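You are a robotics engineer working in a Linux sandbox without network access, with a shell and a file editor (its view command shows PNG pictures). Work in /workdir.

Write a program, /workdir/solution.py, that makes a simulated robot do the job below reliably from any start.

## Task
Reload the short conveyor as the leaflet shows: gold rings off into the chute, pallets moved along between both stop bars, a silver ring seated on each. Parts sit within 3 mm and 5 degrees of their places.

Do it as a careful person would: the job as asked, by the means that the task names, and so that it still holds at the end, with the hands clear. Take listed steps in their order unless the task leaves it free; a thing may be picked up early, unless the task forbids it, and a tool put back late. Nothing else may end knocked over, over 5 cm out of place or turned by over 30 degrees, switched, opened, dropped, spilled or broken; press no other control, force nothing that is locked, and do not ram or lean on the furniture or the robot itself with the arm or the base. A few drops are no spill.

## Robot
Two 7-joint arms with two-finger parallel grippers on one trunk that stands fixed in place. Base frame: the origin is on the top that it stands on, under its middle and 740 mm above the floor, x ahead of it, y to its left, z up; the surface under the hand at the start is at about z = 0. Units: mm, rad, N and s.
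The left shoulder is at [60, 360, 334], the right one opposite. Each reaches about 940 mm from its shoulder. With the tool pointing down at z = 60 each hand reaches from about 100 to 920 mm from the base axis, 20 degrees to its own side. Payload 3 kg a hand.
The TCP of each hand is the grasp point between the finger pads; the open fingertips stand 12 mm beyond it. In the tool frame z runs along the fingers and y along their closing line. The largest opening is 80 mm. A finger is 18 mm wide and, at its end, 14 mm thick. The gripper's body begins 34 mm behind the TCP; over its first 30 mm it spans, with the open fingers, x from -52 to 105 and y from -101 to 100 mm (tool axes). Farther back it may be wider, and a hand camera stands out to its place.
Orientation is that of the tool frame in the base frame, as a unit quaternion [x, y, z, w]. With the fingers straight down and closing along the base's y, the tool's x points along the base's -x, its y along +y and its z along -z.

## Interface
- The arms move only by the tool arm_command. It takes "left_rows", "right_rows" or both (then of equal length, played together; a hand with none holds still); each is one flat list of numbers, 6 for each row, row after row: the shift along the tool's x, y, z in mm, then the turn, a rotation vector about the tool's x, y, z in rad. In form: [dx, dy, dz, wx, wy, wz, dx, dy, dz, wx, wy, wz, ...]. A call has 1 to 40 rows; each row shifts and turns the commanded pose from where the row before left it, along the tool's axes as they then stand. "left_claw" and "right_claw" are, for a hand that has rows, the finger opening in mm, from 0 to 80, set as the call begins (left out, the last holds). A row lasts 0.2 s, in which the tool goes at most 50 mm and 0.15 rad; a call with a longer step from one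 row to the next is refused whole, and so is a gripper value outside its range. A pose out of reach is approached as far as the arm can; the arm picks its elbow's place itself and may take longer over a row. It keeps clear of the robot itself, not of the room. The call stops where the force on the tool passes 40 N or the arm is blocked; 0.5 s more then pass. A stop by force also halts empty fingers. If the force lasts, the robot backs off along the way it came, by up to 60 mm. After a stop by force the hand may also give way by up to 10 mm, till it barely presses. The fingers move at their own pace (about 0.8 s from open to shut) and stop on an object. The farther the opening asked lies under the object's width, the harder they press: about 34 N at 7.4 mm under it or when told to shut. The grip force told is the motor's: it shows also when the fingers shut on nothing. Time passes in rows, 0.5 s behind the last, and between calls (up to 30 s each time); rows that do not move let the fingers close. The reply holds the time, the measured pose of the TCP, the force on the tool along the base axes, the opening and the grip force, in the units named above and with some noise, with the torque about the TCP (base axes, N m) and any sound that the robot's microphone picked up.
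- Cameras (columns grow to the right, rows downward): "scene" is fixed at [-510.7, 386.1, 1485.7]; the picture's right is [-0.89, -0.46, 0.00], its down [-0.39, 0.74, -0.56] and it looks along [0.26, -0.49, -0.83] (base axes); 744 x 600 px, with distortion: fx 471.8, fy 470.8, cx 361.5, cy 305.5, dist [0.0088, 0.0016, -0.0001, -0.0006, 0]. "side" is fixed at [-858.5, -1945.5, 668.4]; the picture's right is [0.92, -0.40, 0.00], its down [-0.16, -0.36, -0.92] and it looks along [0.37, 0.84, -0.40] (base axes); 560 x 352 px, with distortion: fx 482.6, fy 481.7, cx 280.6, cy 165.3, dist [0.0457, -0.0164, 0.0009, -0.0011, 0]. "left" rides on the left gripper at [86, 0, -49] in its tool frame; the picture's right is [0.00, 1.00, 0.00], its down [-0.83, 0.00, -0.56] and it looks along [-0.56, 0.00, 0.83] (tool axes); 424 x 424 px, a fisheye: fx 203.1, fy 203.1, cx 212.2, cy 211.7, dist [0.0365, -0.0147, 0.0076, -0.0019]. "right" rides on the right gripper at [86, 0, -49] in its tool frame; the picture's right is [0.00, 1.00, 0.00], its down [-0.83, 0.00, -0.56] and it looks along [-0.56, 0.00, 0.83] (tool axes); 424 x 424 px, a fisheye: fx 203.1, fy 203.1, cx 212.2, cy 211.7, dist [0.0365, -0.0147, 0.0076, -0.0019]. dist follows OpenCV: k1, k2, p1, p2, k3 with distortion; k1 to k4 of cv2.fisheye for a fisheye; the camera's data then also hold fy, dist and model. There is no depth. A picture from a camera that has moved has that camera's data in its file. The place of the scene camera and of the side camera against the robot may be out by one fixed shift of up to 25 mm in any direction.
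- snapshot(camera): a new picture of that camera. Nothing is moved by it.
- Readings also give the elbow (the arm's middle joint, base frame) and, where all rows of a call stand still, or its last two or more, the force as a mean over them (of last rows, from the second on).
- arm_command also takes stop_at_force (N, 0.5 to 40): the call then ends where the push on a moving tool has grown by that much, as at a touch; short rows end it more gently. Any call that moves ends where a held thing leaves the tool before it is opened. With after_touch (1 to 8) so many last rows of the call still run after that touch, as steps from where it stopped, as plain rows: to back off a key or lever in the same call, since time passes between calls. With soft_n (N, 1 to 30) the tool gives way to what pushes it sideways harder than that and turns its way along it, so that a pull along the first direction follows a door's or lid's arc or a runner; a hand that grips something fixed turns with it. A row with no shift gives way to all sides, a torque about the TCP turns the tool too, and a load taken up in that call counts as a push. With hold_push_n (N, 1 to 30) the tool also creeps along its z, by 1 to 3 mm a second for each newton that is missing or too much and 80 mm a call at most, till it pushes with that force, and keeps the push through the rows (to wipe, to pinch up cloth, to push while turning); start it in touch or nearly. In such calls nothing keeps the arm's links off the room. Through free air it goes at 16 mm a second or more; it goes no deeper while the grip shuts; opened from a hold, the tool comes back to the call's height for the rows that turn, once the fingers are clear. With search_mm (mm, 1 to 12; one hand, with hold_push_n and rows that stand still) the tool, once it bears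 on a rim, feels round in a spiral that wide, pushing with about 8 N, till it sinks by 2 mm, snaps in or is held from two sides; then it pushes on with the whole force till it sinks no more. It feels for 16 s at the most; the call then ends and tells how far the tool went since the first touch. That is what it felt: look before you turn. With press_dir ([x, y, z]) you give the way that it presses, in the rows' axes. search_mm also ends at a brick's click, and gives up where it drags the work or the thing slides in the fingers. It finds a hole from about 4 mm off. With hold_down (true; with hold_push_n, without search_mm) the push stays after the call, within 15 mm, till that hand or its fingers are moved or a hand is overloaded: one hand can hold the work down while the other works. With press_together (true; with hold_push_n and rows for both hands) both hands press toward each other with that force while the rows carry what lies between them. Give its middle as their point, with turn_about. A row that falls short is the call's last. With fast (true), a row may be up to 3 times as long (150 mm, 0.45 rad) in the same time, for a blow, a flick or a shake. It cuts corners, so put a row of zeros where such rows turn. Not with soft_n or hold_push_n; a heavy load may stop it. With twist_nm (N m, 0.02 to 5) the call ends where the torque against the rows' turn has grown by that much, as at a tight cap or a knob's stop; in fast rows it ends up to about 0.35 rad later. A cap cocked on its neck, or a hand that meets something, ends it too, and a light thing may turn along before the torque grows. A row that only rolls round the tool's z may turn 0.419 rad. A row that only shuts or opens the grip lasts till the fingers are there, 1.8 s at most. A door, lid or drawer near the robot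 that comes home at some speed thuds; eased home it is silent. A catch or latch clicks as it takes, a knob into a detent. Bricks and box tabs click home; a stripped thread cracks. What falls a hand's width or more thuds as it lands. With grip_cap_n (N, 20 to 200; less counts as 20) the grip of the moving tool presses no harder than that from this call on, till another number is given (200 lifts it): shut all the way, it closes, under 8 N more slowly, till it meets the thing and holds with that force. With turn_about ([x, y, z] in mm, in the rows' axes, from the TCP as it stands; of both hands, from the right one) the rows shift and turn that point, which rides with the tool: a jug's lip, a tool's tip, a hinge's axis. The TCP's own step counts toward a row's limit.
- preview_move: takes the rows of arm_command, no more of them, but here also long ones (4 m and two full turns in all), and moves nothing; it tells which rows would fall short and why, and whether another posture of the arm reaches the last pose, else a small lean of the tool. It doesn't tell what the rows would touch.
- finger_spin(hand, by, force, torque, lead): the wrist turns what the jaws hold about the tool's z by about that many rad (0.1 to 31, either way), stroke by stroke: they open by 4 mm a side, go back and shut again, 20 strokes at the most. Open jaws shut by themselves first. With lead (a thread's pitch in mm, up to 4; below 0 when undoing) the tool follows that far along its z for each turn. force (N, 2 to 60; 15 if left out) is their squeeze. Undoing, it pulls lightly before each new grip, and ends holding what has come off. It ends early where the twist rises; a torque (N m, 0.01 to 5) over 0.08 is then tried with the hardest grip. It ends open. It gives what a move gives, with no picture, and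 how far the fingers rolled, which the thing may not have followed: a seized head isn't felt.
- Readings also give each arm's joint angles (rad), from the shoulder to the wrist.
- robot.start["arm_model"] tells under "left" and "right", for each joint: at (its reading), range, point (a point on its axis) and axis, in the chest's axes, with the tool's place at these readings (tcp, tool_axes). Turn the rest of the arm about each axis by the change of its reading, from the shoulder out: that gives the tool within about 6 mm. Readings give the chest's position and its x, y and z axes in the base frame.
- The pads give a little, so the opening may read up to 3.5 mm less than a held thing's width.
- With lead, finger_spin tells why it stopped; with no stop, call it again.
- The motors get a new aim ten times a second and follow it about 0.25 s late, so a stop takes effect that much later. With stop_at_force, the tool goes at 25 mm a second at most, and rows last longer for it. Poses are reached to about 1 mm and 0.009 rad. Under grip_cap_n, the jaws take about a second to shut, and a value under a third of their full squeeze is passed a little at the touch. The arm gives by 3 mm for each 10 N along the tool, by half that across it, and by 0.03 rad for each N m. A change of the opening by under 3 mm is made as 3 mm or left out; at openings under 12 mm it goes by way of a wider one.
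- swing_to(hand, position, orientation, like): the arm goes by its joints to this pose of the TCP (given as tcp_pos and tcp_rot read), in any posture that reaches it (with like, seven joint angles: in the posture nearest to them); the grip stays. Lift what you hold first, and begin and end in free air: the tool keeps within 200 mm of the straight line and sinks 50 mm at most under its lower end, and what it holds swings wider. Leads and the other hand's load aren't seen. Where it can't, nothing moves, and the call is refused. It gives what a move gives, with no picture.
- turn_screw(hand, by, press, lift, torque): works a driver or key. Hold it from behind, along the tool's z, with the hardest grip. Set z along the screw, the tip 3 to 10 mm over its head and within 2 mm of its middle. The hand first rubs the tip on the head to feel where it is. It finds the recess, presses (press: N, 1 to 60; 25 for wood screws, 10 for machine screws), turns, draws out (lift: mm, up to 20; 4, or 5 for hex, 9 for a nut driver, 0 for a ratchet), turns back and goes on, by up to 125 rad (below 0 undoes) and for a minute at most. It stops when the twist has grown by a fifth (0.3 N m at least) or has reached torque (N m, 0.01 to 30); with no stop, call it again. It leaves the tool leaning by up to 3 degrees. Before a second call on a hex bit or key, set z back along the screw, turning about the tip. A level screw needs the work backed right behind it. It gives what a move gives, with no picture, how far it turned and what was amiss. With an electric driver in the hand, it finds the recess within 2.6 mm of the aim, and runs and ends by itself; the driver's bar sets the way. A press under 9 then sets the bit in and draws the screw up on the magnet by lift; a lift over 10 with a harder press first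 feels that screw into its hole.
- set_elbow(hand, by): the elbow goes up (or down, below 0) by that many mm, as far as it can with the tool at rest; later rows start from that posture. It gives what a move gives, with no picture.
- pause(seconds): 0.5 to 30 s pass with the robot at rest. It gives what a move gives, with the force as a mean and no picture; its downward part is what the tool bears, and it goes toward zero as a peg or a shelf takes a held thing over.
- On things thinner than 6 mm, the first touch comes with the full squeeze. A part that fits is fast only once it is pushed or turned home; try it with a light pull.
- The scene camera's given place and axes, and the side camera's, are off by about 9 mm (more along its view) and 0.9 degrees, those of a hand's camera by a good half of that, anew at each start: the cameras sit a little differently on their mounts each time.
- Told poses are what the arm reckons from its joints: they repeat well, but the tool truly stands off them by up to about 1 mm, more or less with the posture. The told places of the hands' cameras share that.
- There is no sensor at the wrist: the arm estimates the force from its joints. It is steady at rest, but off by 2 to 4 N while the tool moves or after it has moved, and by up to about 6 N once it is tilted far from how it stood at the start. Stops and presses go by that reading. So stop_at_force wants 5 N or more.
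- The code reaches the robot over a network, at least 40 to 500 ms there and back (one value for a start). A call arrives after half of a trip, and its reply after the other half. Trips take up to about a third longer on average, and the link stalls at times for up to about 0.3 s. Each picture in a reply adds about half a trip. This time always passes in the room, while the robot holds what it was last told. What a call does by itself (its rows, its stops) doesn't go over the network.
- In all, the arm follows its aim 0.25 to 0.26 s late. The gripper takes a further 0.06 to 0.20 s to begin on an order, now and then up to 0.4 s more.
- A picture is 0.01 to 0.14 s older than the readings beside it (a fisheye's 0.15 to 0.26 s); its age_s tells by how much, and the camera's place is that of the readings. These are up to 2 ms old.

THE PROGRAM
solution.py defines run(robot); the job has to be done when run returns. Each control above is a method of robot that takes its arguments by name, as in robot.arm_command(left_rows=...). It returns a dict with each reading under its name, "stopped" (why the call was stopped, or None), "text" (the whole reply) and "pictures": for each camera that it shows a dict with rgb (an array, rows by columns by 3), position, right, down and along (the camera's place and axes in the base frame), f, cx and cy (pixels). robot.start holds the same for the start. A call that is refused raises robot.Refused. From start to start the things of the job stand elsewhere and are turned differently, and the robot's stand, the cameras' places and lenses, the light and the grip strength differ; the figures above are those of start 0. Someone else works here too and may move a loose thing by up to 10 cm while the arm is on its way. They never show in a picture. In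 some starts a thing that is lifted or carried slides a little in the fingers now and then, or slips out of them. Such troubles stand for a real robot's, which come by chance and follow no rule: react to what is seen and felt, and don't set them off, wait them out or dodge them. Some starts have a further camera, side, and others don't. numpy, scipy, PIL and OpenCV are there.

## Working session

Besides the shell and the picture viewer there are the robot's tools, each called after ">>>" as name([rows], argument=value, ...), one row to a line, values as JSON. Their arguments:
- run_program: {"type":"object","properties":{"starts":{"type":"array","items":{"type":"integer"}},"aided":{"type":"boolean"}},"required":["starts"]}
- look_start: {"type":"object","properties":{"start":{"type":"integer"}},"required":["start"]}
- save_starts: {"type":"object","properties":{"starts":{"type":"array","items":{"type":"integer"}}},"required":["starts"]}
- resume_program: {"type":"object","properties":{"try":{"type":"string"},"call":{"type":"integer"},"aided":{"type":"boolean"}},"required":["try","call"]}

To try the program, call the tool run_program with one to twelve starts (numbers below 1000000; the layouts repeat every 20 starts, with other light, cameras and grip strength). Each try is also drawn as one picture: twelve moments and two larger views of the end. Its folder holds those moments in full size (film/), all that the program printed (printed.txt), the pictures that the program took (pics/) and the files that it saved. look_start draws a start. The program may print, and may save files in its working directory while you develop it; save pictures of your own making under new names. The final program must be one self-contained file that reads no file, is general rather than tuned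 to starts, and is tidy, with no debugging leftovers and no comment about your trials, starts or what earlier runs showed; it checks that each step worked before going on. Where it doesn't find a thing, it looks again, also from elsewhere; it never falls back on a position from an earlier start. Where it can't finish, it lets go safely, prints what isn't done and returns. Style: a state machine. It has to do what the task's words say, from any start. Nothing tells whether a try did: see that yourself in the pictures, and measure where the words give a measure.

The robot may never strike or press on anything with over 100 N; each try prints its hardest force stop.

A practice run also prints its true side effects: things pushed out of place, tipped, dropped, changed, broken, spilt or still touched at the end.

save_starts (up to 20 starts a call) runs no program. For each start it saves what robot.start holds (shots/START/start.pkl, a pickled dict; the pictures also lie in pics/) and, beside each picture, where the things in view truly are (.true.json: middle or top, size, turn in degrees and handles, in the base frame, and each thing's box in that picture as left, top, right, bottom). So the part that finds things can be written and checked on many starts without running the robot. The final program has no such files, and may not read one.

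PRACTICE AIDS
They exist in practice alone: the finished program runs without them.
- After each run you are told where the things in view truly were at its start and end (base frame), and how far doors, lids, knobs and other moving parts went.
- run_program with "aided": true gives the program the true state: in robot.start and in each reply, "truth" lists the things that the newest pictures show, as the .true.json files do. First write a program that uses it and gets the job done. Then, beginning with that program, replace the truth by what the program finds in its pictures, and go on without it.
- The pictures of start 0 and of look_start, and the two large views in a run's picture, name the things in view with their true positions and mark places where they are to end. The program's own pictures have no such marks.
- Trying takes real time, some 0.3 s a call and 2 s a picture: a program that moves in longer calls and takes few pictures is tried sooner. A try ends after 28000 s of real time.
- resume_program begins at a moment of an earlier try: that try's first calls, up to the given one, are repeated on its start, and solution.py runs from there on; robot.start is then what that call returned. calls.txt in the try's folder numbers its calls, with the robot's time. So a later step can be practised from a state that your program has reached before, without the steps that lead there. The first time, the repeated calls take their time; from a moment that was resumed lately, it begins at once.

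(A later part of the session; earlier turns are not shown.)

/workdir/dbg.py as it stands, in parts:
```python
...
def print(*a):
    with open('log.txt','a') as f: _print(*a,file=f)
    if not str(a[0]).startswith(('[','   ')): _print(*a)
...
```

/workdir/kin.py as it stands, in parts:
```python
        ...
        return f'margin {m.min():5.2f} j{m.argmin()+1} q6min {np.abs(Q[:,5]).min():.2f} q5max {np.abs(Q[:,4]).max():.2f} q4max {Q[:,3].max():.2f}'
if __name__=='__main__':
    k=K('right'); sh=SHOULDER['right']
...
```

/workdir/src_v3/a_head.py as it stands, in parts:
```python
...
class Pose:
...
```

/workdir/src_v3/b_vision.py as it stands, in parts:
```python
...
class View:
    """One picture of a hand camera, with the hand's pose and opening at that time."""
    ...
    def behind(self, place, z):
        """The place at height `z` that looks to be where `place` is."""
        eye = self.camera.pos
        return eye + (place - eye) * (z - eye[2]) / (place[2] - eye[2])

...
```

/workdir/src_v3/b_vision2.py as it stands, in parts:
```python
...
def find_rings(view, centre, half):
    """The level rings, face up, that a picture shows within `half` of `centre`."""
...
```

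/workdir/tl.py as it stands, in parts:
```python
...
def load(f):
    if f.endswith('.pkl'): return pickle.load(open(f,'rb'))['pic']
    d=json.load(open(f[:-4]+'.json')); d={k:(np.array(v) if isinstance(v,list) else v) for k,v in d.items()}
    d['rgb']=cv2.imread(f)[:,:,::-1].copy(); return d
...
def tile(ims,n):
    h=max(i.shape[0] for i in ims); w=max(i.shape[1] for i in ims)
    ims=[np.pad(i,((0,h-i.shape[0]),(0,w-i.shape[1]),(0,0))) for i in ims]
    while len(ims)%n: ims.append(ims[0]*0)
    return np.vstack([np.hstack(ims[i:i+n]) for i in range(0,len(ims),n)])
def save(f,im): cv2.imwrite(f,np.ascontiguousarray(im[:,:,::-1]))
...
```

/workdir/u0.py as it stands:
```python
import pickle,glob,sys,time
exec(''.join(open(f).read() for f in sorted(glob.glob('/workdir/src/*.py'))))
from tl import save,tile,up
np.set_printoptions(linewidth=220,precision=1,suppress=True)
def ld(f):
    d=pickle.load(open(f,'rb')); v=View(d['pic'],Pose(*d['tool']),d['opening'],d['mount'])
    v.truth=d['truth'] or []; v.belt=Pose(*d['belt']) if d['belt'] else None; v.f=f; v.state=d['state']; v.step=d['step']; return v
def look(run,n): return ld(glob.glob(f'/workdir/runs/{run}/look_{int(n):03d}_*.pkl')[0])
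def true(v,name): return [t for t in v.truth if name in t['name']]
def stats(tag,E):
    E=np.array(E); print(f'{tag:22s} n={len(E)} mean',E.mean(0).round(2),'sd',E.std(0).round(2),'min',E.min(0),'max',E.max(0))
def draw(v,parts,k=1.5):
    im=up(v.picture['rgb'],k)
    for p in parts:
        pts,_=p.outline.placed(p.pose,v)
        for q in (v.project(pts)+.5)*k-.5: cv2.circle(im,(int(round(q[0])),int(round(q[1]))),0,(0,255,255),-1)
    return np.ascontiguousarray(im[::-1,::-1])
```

View /workdir/runs/035_start607/film.png

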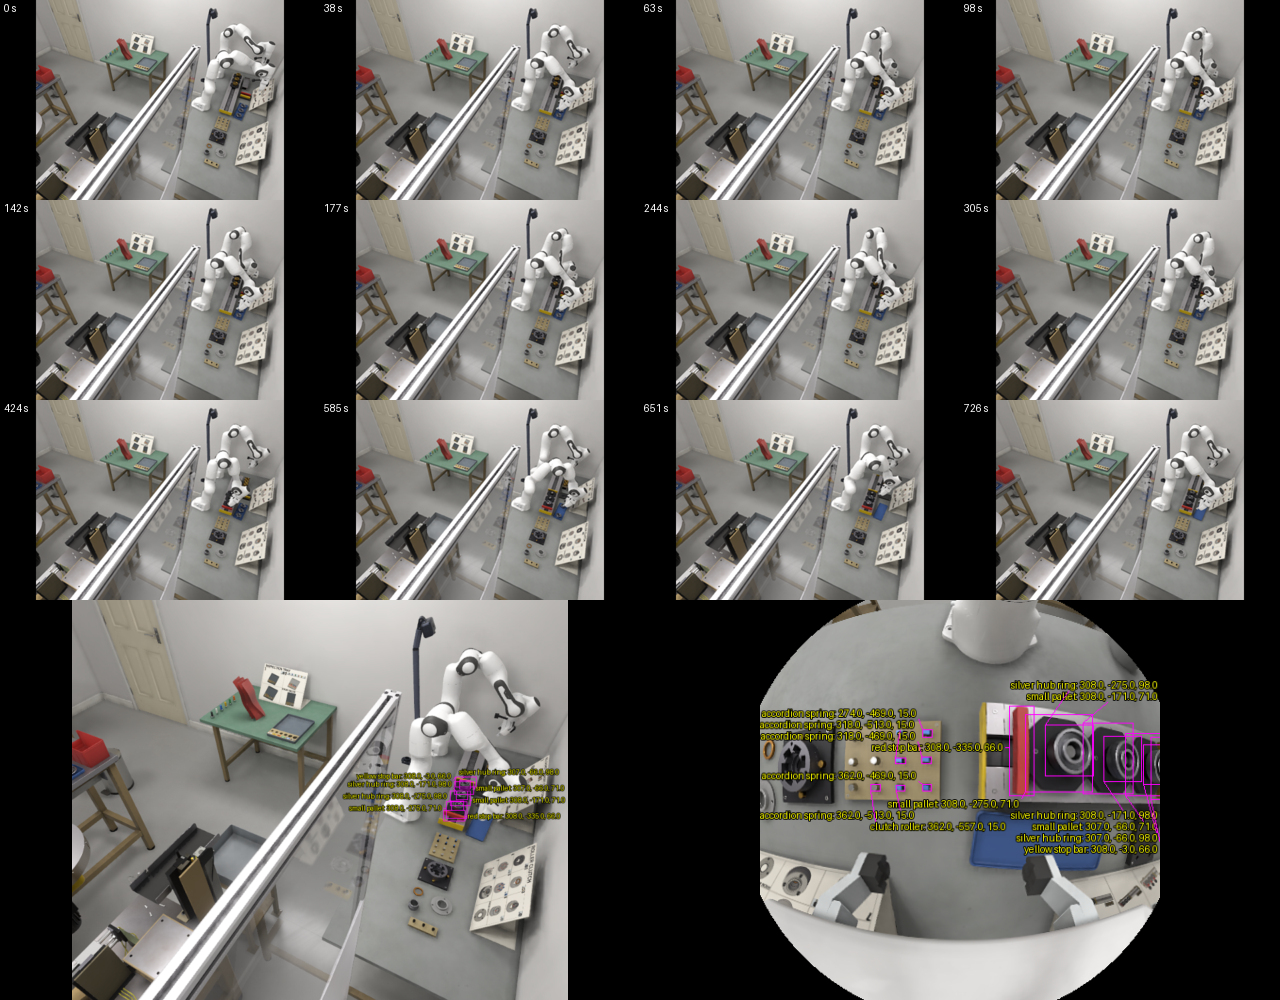

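```bash
cd /workdir; cat > w4.py <<'E'
exec(open('u0.py').read())
from tl import load
def unlisted(run,known):
    fs=sorted(glob.glob(f'runs/{run}/pics/*_left.png'))[-4:-1]; ims=[]
    for f in fs[:2]:
        pic=load(f); v=View(pic,Pose([0,0,2000]),80,np.zeros(6)); v.sees=lambda p:np.ones(np.shape(p)[:-1],bool)
        R=sorted([r for r in find_rings(v,v.camera.pos,150) if r.kind=='gold'],key=lambda r:-r.pose.pos[1])
        P=np.array([v.behind(r.pose.pos,72)[:2] for r in R])
        if len(P)==3:
            k=np.linalg.norm(np.subtract(*known))/np.linalg.norm(P[1]-P[2])
            print(run,f[-12:],P.round(1).tolist(),'first ring at',(known[0]+k*(P[0]-P[1])).round(1))
        else: print(run,f,P)
        ims.append(draw(v,R,1.2))
    return ims
if __name__=='__main__':
    a=unlisted('035_start604',np.array([[383,288],[383,227.]])); b=unlisted('035_start607',np.array([[433,287],[432,227.]]))
    save('v/unl.png',tile([a[1],b[1]],2))
E
python w4.py
```

```text
035_start604 558_left.png [[380.6, 349.7], [379.8, 290.3], [379.5, 230.7]] first ring at [383.8 348.9]
035_start604 561_left.png [[380.5, 348.1], [379.8, 289.2], [379.6, 230.5]] first ring at [383.8 349.2]
035_start607 671_left.png [[431.6, 346.7], [432.0, 286.0], [431.2, 224.2]] first ring at [432.6 345.9]
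035_start607 674_left.png [[431.9, 346.3], [432.1, 286.7], [431.3, 225.9]] first ring at [432.8 345.8]
```

View /workdir/v/unl.png

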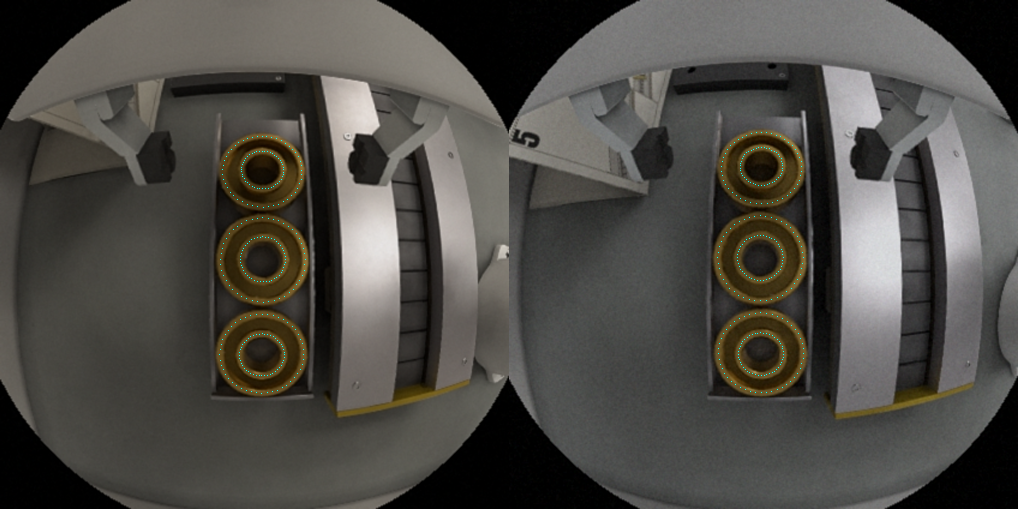

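>>> run_program(starts=[612,613,614,615,616,617,618,619])

```text
start 612: the program ran to its end; ended at 782 s after 559 calls; force stops 0; side effects: none; picture: runs/036_start612/film.png
truly, at the start (base frame, mm): gold hub ring middle [308.0, 75.0, 98.0], turned 180.0 degrees; small pallet middle [308.0, 75.0, 71.0], turned -90.0 degrees; silver hub ring middle [419.0, -119.0, 15.0], turned -170.0 degrees; gold hub ring middle [308.0, 185.0, 98.0], turned 180.0 degrees; small pallet middle [308.0, 185.0, 71.0], turned -90.0 degrees; silver hub ring middle [434.0, -208.0, 15.0], turned -170.0 degrees; gold hub ring middle [308.0, 295.0, 98.0], turned 180.0 degrees; small pallet middle [308.0, 295.0, 71.0], turned -90.0 degrees; silver hub ring middle [449.0, -297.0, 15.0], turned -170.0 degrees; red stop bar middle [468.0, 18.0, 24.0], turned -90.0 degrees; yellow stop bar middle [468.0, -38.0, 24.0], turned -90.0 degrees; conveyor leaflet middle [642.0, -40.0, 133.0], turned -90.0 degrees; blank tray middle [434.0, -209.0, 6.0], turned -80.0 degrees
truly, at the end (base frame, mm): gold hub ring middle [434.0, 177.0, 61.0], turned 90.0 degrees; small pallet middle [308.0, -325.0, 71.0], turned -90.0 degrees; silver hub ring middle [307.0, -115.0, 98.0], turned -171.0 degrees; gold hub ring middle [432.0, 237.0, 61.0], turned 90.0 degrees; small pallet middle [308.0, -221.0, 71.0], turned -90.0 degrees; silver hub ring middle [308.0, -221.0, 98.0], turned -170.0 degrees; gold hub ring middle [433.0, 297.0, 61.0], turned 89.0 degrees; small pallet middle [308.0, -115.0, 71.0], turned -90.0 degrees; silver hub ring middle [308.0, -325.0, 98.0], turned -171.0 degrees; red stop bar middle [308.0, -385.0, 66.0], turned -90.0 degrees; yellow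 stop bar middle [308.0, -53.0, 66.0], turned -90.0 degrees; accordion spring middle [362.0, -519.0, 15.0], turned -90.0 degrees; accordion spring middle [318.0, -519.0, 15.0], turned -90.0 degrees; accordion spring middle [362.0, -563.0, 15.0], turned -90.0 degrees; accordion spring middle [274.0, -519.0, 15.0], turned -90.0 degrees; accordion spring middle [318.0, -563.0, 15.0], turned -90.0 degrees
The conveyor is reloaded.

start 613: the program ran to its end; ended at 720 s after 570 calls; force stops 0; side effects: none; picture: runs/036_start613/film.png
truly, at the start (base frame, mm): gold hub ring middle [258.0, 125.0, 98.0], turned 180.0 degrees; small pallet middle [258.0, 125.0, 71.0], turned -90.0 degrees; silver hub ring middle [380.0, -148.0, 15.0], turned -172.0 degrees; gold hub ring middle [258.0, 235.0, 98.0], turned 180.0 degrees; small pallet middle [258.0, 235.0, 71.0], turned -90.0 degrees; silver hub ring middle [392.0, -237.0, 15.0], turned -172.0 degrees; gold hub ring middle [258.0, 345.0, 98.0], turned 180.0 degrees; small pallet middle [258.0, 345.0, 71.0], turned -90.0 degrees; silver hub ring middle [404.0, -326.0, 15.0], turned -172.0 degrees; red stop bar middle [418.0, 68.0, 24.0], turned -90.0 degrees; yellow stop bar middle [418.0, 12.0, 24.0], turned -90.0 degrees; conveyor leaflet middle [590.0, 15.0, 133.0], turned -90.0 degrees; blank tray middle [392.0, -237.0, 6.0], turned -82.0 degrees
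truly, at the end (base frame, mm): gold hub ring middle [382.0, 227.0, 61.0], turned 90.0 degrees; small pallet middle [257.0, -275.0, 71.0], turned -90.0 degrees; silver hub ring middle [258.0, -171.0, 98.0], turned -173.0 degrees; gold hub ring middle [383.0, 287.0, 61.0], turned 90.0 degrees; small pallet middle [258.0, -171.0, 71.0], turned -90.0 degrees; silver hub ring middle [257.0, -275.0, 98.0], turned -172.0 degrees; gold hub ring middle [383.0, 347.0, 61.0], turned 90.0 degrees; small pallet middle [257.0, -66.0, 71.0], turned -90.0 degrees; silver hub ring middle [257.0, -66.0, 98.0], turned -172.0 degrees; red stop bar middle [258.0, -335.0, 66.0], turned -90.0 degrees; yellow stop bar middle [258.0, -3.0, 66.0], turned -90.0 degrees; accordion spring middle [312.0, -469.0, 15.0], turned -90.0 degrees; accordion spring middle [312.0, -513.0, 15.0], turned -90.0 degrees; accordion spring middle [268.0, -469.0, 15.0], turned -90.0 degrees; accordion spring middle [268.0, -513.0, 15.0], turned -90.0 degrees; clutch roller middle [312.0, -557.0, 15.0], turned 180.0 degrees
The conveyor is reloaded.

start 614: the program ran to its end; ended at 672 s after 595 calls; force stops 0; side effects: none; picture: runs/036_start614/film.png
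truly, at the start (base frame, mm): gold hub ring middle [258.0, 75.0, 98.0], turned 180.0 degrees; small pallet middle [258.0, 75.0, 71.0], turned -90.0 degrees; silver hub ring middle [424.0, -120.0, 15.0], turned 179.0 degrees; gold hub ring middle [258.0, 185.0, 98.0], turned 180.0 degrees; small pallet middle [258.0, 185.0, 71.0], turned -90.0 degrees; silver hub ring middle [422.0, -210.0, 15.0], turned 179.0 degrees; gold hub ring middle [258.0, 295.0, 98.0], turned 180.0 degrees; small pallet middle [258.0, 295.0, 71.0], turned -90.0 degrees; silver hub ring middle [420.0, -300.0, 15.0], turned 179.0 degrees; red stop bar middle [418.0, 18.0, 24.0], turned -90.0 degrees; yellow stop bar middle [418.0, -38.0, 24.0], turned -90.0 degrees; conveyor leaflet middle [591.0, -13.0, 133.0], turned -90.0 degrees; blank tray middle [422.0, -210.0, 6.0], turned -91.0 degrees
truly, at the end (base frame, mm): gold hub ring middle [381.0, 176.0, 61.0], turned 90.0 degrees; small pallet middle [258.0, -325.0, 71.0], turned -90.0 degrees; silver hub ring middle [258.0, -116.0, 98.0], turned 179.0 degrees; gold hub ring middle [384.0, 237.0, 61.0], turned 91.0 degrees; small pallet middle [258.0, -221.0, 71.0], turned -90.0 degrees; silver hub ring middle [257.0, -221.0, 98.0], turned 179.0 degrees; gold hub ring middle [383.0, 298.0, 61.0], turned 90.0 degrees; small pallet middle [258.0, -116.0, 71.0], turned -90.0 degrees; silver hub ring middle [258.0, -325.0, 98.0], turned 178.0 degrees; red stop bar middle [258.0, -385.0, 66.0], turned -90.0 degrees; yellow stop bar middle [258.0, -53.0, 66.0], turned -90.0 degrees; accordion spring middle [312.0, -519.0, 15.0], turned -90.0 degrees; accordion spring middle [268.0, -519.0, 15.0], turned -90.0 degrees; accordion spring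 middle [312.0, -563.0, 15.0], turned -90.0 degrees; accordion spring middle [268.0, -563.0, 15.0], turned -90.0 degrees; accordion spring middle [224.0, -519.0, 15.0], turned -90.0 degrees
The conveyor is reloaded.

start 615: the program ran to its end; ended at 786 s after 559 calls; force stops 0; side effects: none; picture: runs/036_start615/film.png
truly, at the start (base frame, mm): gold hub ring middle [258.0, 125.0, 98.0], turned 180.0 degrees; small pallet middle [258.0, 125.0, 71.0], turned -90.0 degrees; silver hub ring middle [400.0, -158.0, 15.0], turned -179.0 degrees; gold hub ring middle [258.0, 235.0, 98.0], turned 180.0 degrees; small pallet middle [258.0, 235.0, 71.0], turned -90.0 degrees; silver hub ring middle [401.0, -248.0, 15.0], turned -179.0 degrees; gold hub ring middle [258.0, 345.0, 98.0], turned 180.0 degrees; small pallet middle [258.0, 345.0, 71.0], turned -90.0 degrees; silver hub ring middle [402.0, -338.0, 15.0], turned -179.0 degrees; red stop bar middle [418.0, 68.0, 24.0], turned -90.0 degrees; yellow stop bar middle [418.0, 12.0, 24.0], turned -90.0 degrees; conveyor leaflet middle [593.0, 62.0, 133.0], turned -92.0 degrees; blank tray middle [401.0, -248.0, 6.0], turned -89.0 degrees
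truly, at the end (base frame, mm): gold hub ring middle [382.0, 227.0, 61.0], turned 90.0 degrees; small pallet middle [257.0, -275.0, 71.0], turned -90.0 degrees; silver hub ring middle [257.0, -171.0, 98.0], turned -180.0 degrees; gold hub ring middle [382.0, 287.0, 61.0], turned 90.0 degrees; small pallet middle [257.0, -171.0, 71.0], turned -90.0 degrees; silver hub ring middle [257.0, -275.0, 98.0], turned -179.0 degrees; gold hub ring middle [382.0, 348.0, 61.0], turned 90.0 degrees; small pallet middle [257.0, -66.0, 71.0], turned -89.0 degrees; silver hub ring middle [257.0, -66.0, 98.0], turned -179.0 degrees; red stop bar middle [258.0, -335.0, 66.0], turned -90.0 degrees; yellow stop bar middle [258.0, -3.0, 66.0], turned -90.0 degrees; accordion spring middle [312.0, -469.0, 15.0], turned -90.0 degrees; accordion spring middle [312.0, -513.0, 15.0], turned -90.0 degrees; accordion spring middle [268.0, -469.0, 15.0], turned -90.0 degrees; accordion spring middle [268.0, -513.0, 15.0], turned -90.0 degrees; clutch roller middle [312.0, -557.0, 15.0], turned -180.0 degrees
The conveyor is reloaded.

start 616: the program ran to its end; ended at 836 s after 734 calls; force stops 0; side effects: none; picture: runs/036_start616/film.png
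truly, at the start (base frame, mm): gold hub ring middle [308.0, 75.0, 98.0], turned 180.0 degrees; small pallet middle [308.0, 75.0, 71.0], turned -90.0 degrees; silver hub ring middle [471.0, -242.0, 15.0], turned -179.0 degrees; gold hub ring middle [308.0, 185.0, 98.0], turned 180.0 degrees; small pallet middle [308.0, 185.0, 71.0], turned -90.0 degrees; silver hub ring middle [473.0, -332.0, 15.0], turned -179.0 degrees; gold hub ring middle [308.0, 295.0, 98.0], turned 180.0 degrees; small pallet middle [308.0, 295.0, 71.0], turned -90.0 degrees; silver hub ring middle [475.0, -422.0, 15.0], turned -179.0 degrees; red stop bar middle [468.0, 18.0, 24.0], turned -90.0 degrees; yellow stop bar middle [468.0, -38.0, 24.0], turned -90.0 degrees; blank tray middle [473.0, -332.0, 6.0], turned -89.0 degrees; conveyor leaflet middle [642.0, -40.0, 133.0], turned -90.0 degrees; accordion spring middle [362.0, -519.0, 15.0], turned -90.0 degrees
truly, at the end (base frame, mm): gold hub ring middle [433.0, 176.0, 61.0], turned 47.0 degrees; small pallet middle [309.0, -325.0, 71.0], turned -90.0 degrees; silver hub ring middle [307.0, -220.0, 98.0], turned 180.0 degrees; gold hub ring middle [433.0, 238.0, 61.0], turned 90.0 degrees; small pallet middle [307.0, -220.0, 71.0], turned -90.0 degrees; silver hub ring middle [309.0, -325.0, 98.0], turned -179.0 degrees; gold hub ring middle [434.0, 299.0, 61.0], turned 90.0 degrees; small pallet middle [307.0, -116.0, 71.0], turned -90.0 degrees; silver hub ring middle [307.0, -116.0, 98.0], turned -179.0 degrees; red stop bar middle [308.0, -385.0, 66.0], turned -90.0 degrees; yellow stop bar middle [308.0, -53.0, 66.0], turned -90.0 degrees; accordion spring middle [362.0, -519.0, 15.0], turned -90.0 degrees; accordion spring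 middle [318.0, -519.0, 15.0], turned -90.0 degrees; blank tray middle [473.0, -331.0, 6.0], turned -89.0 degrees; accordion spring middle [362.0, -563.0, 15.0], turned -90.0 degrees; accordion spring middle [274.0, -519.0, 15.0], turned -90.0 degrees
gold ring 3 into the chute: the part slipped out
The conveyor is reloaded.

start 617: the program ran to its end; ended at 615 s after 569 calls; force stops 0; side effects: none; picture: runs/036_start617/film.png
truly, at the start (base frame, mm): gold hub ring middle [309.0, 121.0, 98.0], turned 179.0 degrees; small pallet middle [309.0, 121.0, 71.0], turned -91.0 degrees; silver hub ring middle [477.0, -178.0, 15.0], turned 179.0 degrees; gold hub ring middle [308.0, 235.0, 98.0], turned 180.0 degrees; small pallet middle [308.0, 235.0, 71.0], turned -90.0 degrees; silver hub ring middle [476.0, -268.0, 15.0], turned 179.0 degrees; gold hub ring middle [308.0, 345.0, 98.0], turned 180.0 degrees; small pallet middle [308.0, 345.0, 71.0], turned -90.0 degrees; silver hub ring middle [475.0, -358.0, 15.0], turned 179.0 degrees; red stop bar middle [468.0, 68.0, 24.0], turned -90.0 degrees; yellow stop bar middle [468.0, 12.0, 24.0], turned -90.0 degrees; conveyor leaflet middle [642.0, -14.0, 133.0], turned -89.0 degrees; blank tray middle [476.0, -268.0, 6.0], turned -91.0 degrees; accordion spring middle [362.0, -469.0, 15.0], turned -90.0 degrees
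truly, at the end (base frame, mm): gold hub ring middle [433.0, 226.0, 61.0], turned 89.0 degrees; small pallet middle [309.0, -275.0, 71.0], turned -90.0 degrees; silver hub ring middle [307.0, -171.0, 98.0], turned 179.0 degrees; gold hub ring middle [433.0, 287.0, 61.0], turned 90.0 degrees; small pallet middle [307.0, -171.0, 71.0], turned -90.0 degrees; silver hub ring middle [309.0, -275.0, 98.0], turned 180.0 degrees; gold hub ring middle [432.0, 348.0, 61.0], turned 90.0 degrees; small pallet middle [308.0, -67.0, 71.0], turned -90.0 degrees; silver hub ring middle [308.0, -67.0, 98.0], turned 179.0 degrees; red stop bar middle [308.0, -335.0, 66.0], turned -90.0 degrees; yellow stop bar middle [308.0, -3.0, 66.0], turned -90.0 degrees; accordion spring middle [362.0, -469.0, 15.0], turned -90.0 degrees; accordion spring middle [318.0, -469.0, 15.0], turned -90.0 degrees; accordion spring middle [362.0, -513.0, 15.0], turned -90.0 degrees; accordion spring middle [318.0, -513.0, 15.0], turned -90.0 degrees; accordion spring middle [274.0, -469.0, 15.0], turned -90.0 degrees
The conveyor is reloaded.

start 618: the program ran to its end; ended at 977 s after 705 calls; force stops 0; side effects: none; picture: runs/036_start618/film.png
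truly, at the start (base frame, mm): gold hub ring middle [308.0, 75.0, 98.0], turned 180.0 degrees; small pallet middle [308.0, 75.0, 71.0], turned -90.0 degrees; silver hub ring middle [465.0, -221.0, 15.0], turned 171.0 degrees; gold hub ring middle [308.0, 185.0, 98.0], turned 180.0 degrees; small pallet middle [308.0, 185.0, 71.0], turned -90.0 degrees; silver hub ring middle [451.0, -310.0, 15.0], turned 171.0 degrees; gold hub ring middle [308.0, 295.0, 98.0], turned 180.0 degrees; small pallet middle [308.0, 295.0, 71.0], turned -90.0 degrees; silver hub ring middle [437.0, -399.0, 15.0], turned 171.0 degrees; red stop bar middle [468.0, 18.0, 24.0], turned -90.0 degrees; yellow stop bar middle [468.0, -38.0, 24.0], turned -90.0 degrees; conveyor leaflet middle [642.0, -57.0, 133.0], turned -90.0 degrees; blank tray middle [451.0, -310.0, 6.0], turned -99.0 degrees
truly, at the end (base frame, mm): gold hub ring middle [433.0, 177.0, 61.0], turned 90.0 degrees; small pallet middle [309.0, -324.0, 71.0], turned -90.0 degrees; silver hub ring middle [309.0, -220.0, 98.0], turned 172.0 degrees; gold hub ring middle [434.0, 237.0, 61.0], turned 90.0 degrees; small pallet middle [309.0, -220.0, 71.0], turned -90.0 degrees; silver hub ring middle [308.0, -324.0, 98.0], turned 172.0 degrees; gold hub ring middle [434.0, 298.0, 61.0], turned 91.0 degrees; small pallet middle [307.0, -115.0, 71.0], turned -90.0 degrees; silver hub ring middle [307.0, -116.0, 98.0], turned 174.0 degrees; red stop bar middle [308.0, -385.0, 66.0], turned -90.0 degrees; yellow stop bar middle [308.0, -52.0, 66.0], turned -90.0 degrees; accordion spring middle [362.0, -519.0, 15.0], turned -90.0 degrees; accordion spring middle [318.0, -519.0, 15.0], turned -90.0 degrees; blank tray middle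 [451.0, -308.0, 6.0], turned -99.0 degrees; accordion spring middle [362.0, -563.0, 15.0], turned -90.0 degrees; accordion spring middle [274.0, -519.0, 15.0], turned -90.0 degrees
red stop bar into its holes: the part slipped out
The conveyor is reloaded.

start 619: the program ran to its end; ended at 708 s after 592 calls; force stops 0; side effects: none; picture: runs/036_start619/film.png
truly, at the start (base frame, mm): gold hub ring middle [258.0, 125.0, 98.0], turned 180.0 degrees; small pallet middle [258.0, 125.0, 71.0], turned -90.0 degrees; silver hub ring middle [409.0, -211.0, 15.0], turned 167.0 degrees; gold hub ring middle [258.0, 235.0, 98.0], turned 180.0 degrees; small pallet middle [258.0, 235.0, 71.0], turned -90.0 degrees; silver hub ring middle [388.0, -299.0, 15.0], turned 167.0 degrees; gold hub ring middle [258.0, 345.0, 98.0], turned 180.0 degrees; small pallet middle [258.0, 345.0, 71.0], turned -90.0 degrees; silver hub ring middle [367.0, -387.0, 15.0], turned 167.0 degrees; red stop bar middle [418.0, 68.0, 24.0], turned -90.0 degrees; yellow stop bar middle [418.0, 12.0, 24.0], turned -90.0 degrees; conveyor leaflet middle [594.0, -21.0, 133.0], turned -89.0 degrees; blank tray middle [388.0, -299.0, 6.0], turned -103.0 degrees
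truly, at the end (base frame, mm): gold hub ring middle [382.0, 228.0, 61.0], turned 90.0 degrees; small pallet middle [258.0, -275.0, 71.0], turned -90.0 degrees; silver hub ring middle [258.0, -171.0, 98.0], turned 166.0 degrees; gold hub ring middle [382.0, 288.0, 61.0], turned 91.0 degrees; small pallet middle [258.0, -171.0, 71.0], turned -90.0 degrees; silver hub ring middle [258.0, -67.0, 98.0], turned 167.0 degrees; gold hub ring middle [382.0, 347.0, 61.0], turned 90.0 degrees; small pallet middle [258.0, -66.0, 71.0], turned -90.0 degrees; silver hub ring middle [258.0, -275.0, 98.0], turned 167.0 degrees; red stop bar middle [258.0, -335.0, 66.0], turned -90.0 degrees; yellow stop bar middle [258.0, -2.0, 66.0], turned -90.0 degrees; accordion spring middle [312.0, -469.0, 15.0], turned -90.0 degrees; accordion spring middle [312.0, -513.0, 15.0], turned -90.0 degrees; accordion spring middle [268.0, -469.0, 15.0], turned -90.0 degrees; blank tray middle [389.0, -294.0, 6.0], turned -104.0 degrees; accordion spring middle [268.0, -513.0, 15.0], turned -90.0 degrees
The conveyor is reloaded.
```

```bash
cd /workdir; cmp solution.py final_v1.py && cmp solution.py runs/036_start619/solution.py && cmp solution.py runs/035_start600/solution.py && echo same; grep -n "^import\|^from\|print(" solution.py; tail -5 solution.py
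```

```text
same
9:from contextlib import suppress
10:from dataclasses import dataclass, field
11:from enum import Enum, auto
12:from itertools import product
14:import cv2
15:import numpy as np
16:from scipy.ndimage import gaussian_filter1d, maximum_filter
17:from scipy.optimize import least_squares
18:from scipy.signal import find_peaks
19:from scipy.spatial.transform import Rotation
986:                print(f"{self.step.name}: the part slipped out")
989:                print(f"{state.name.lower()}: {trouble}")
995:        print("Not done: " + "; ".join(left) if left else "The conveyor is reloaded.")
1094:        print("The conveyor was not found.")
1120:                print(f"The {side} camera could not be calibrated.")
1134:        print("The chute was not found.")
1191:        print(f"{step.name}: the part was not found")
1313:        print(f"{self.step.name}: the part cannot be grasped where it lies")
        return State.END


def run(robot):
    Reload(robot).run()
```

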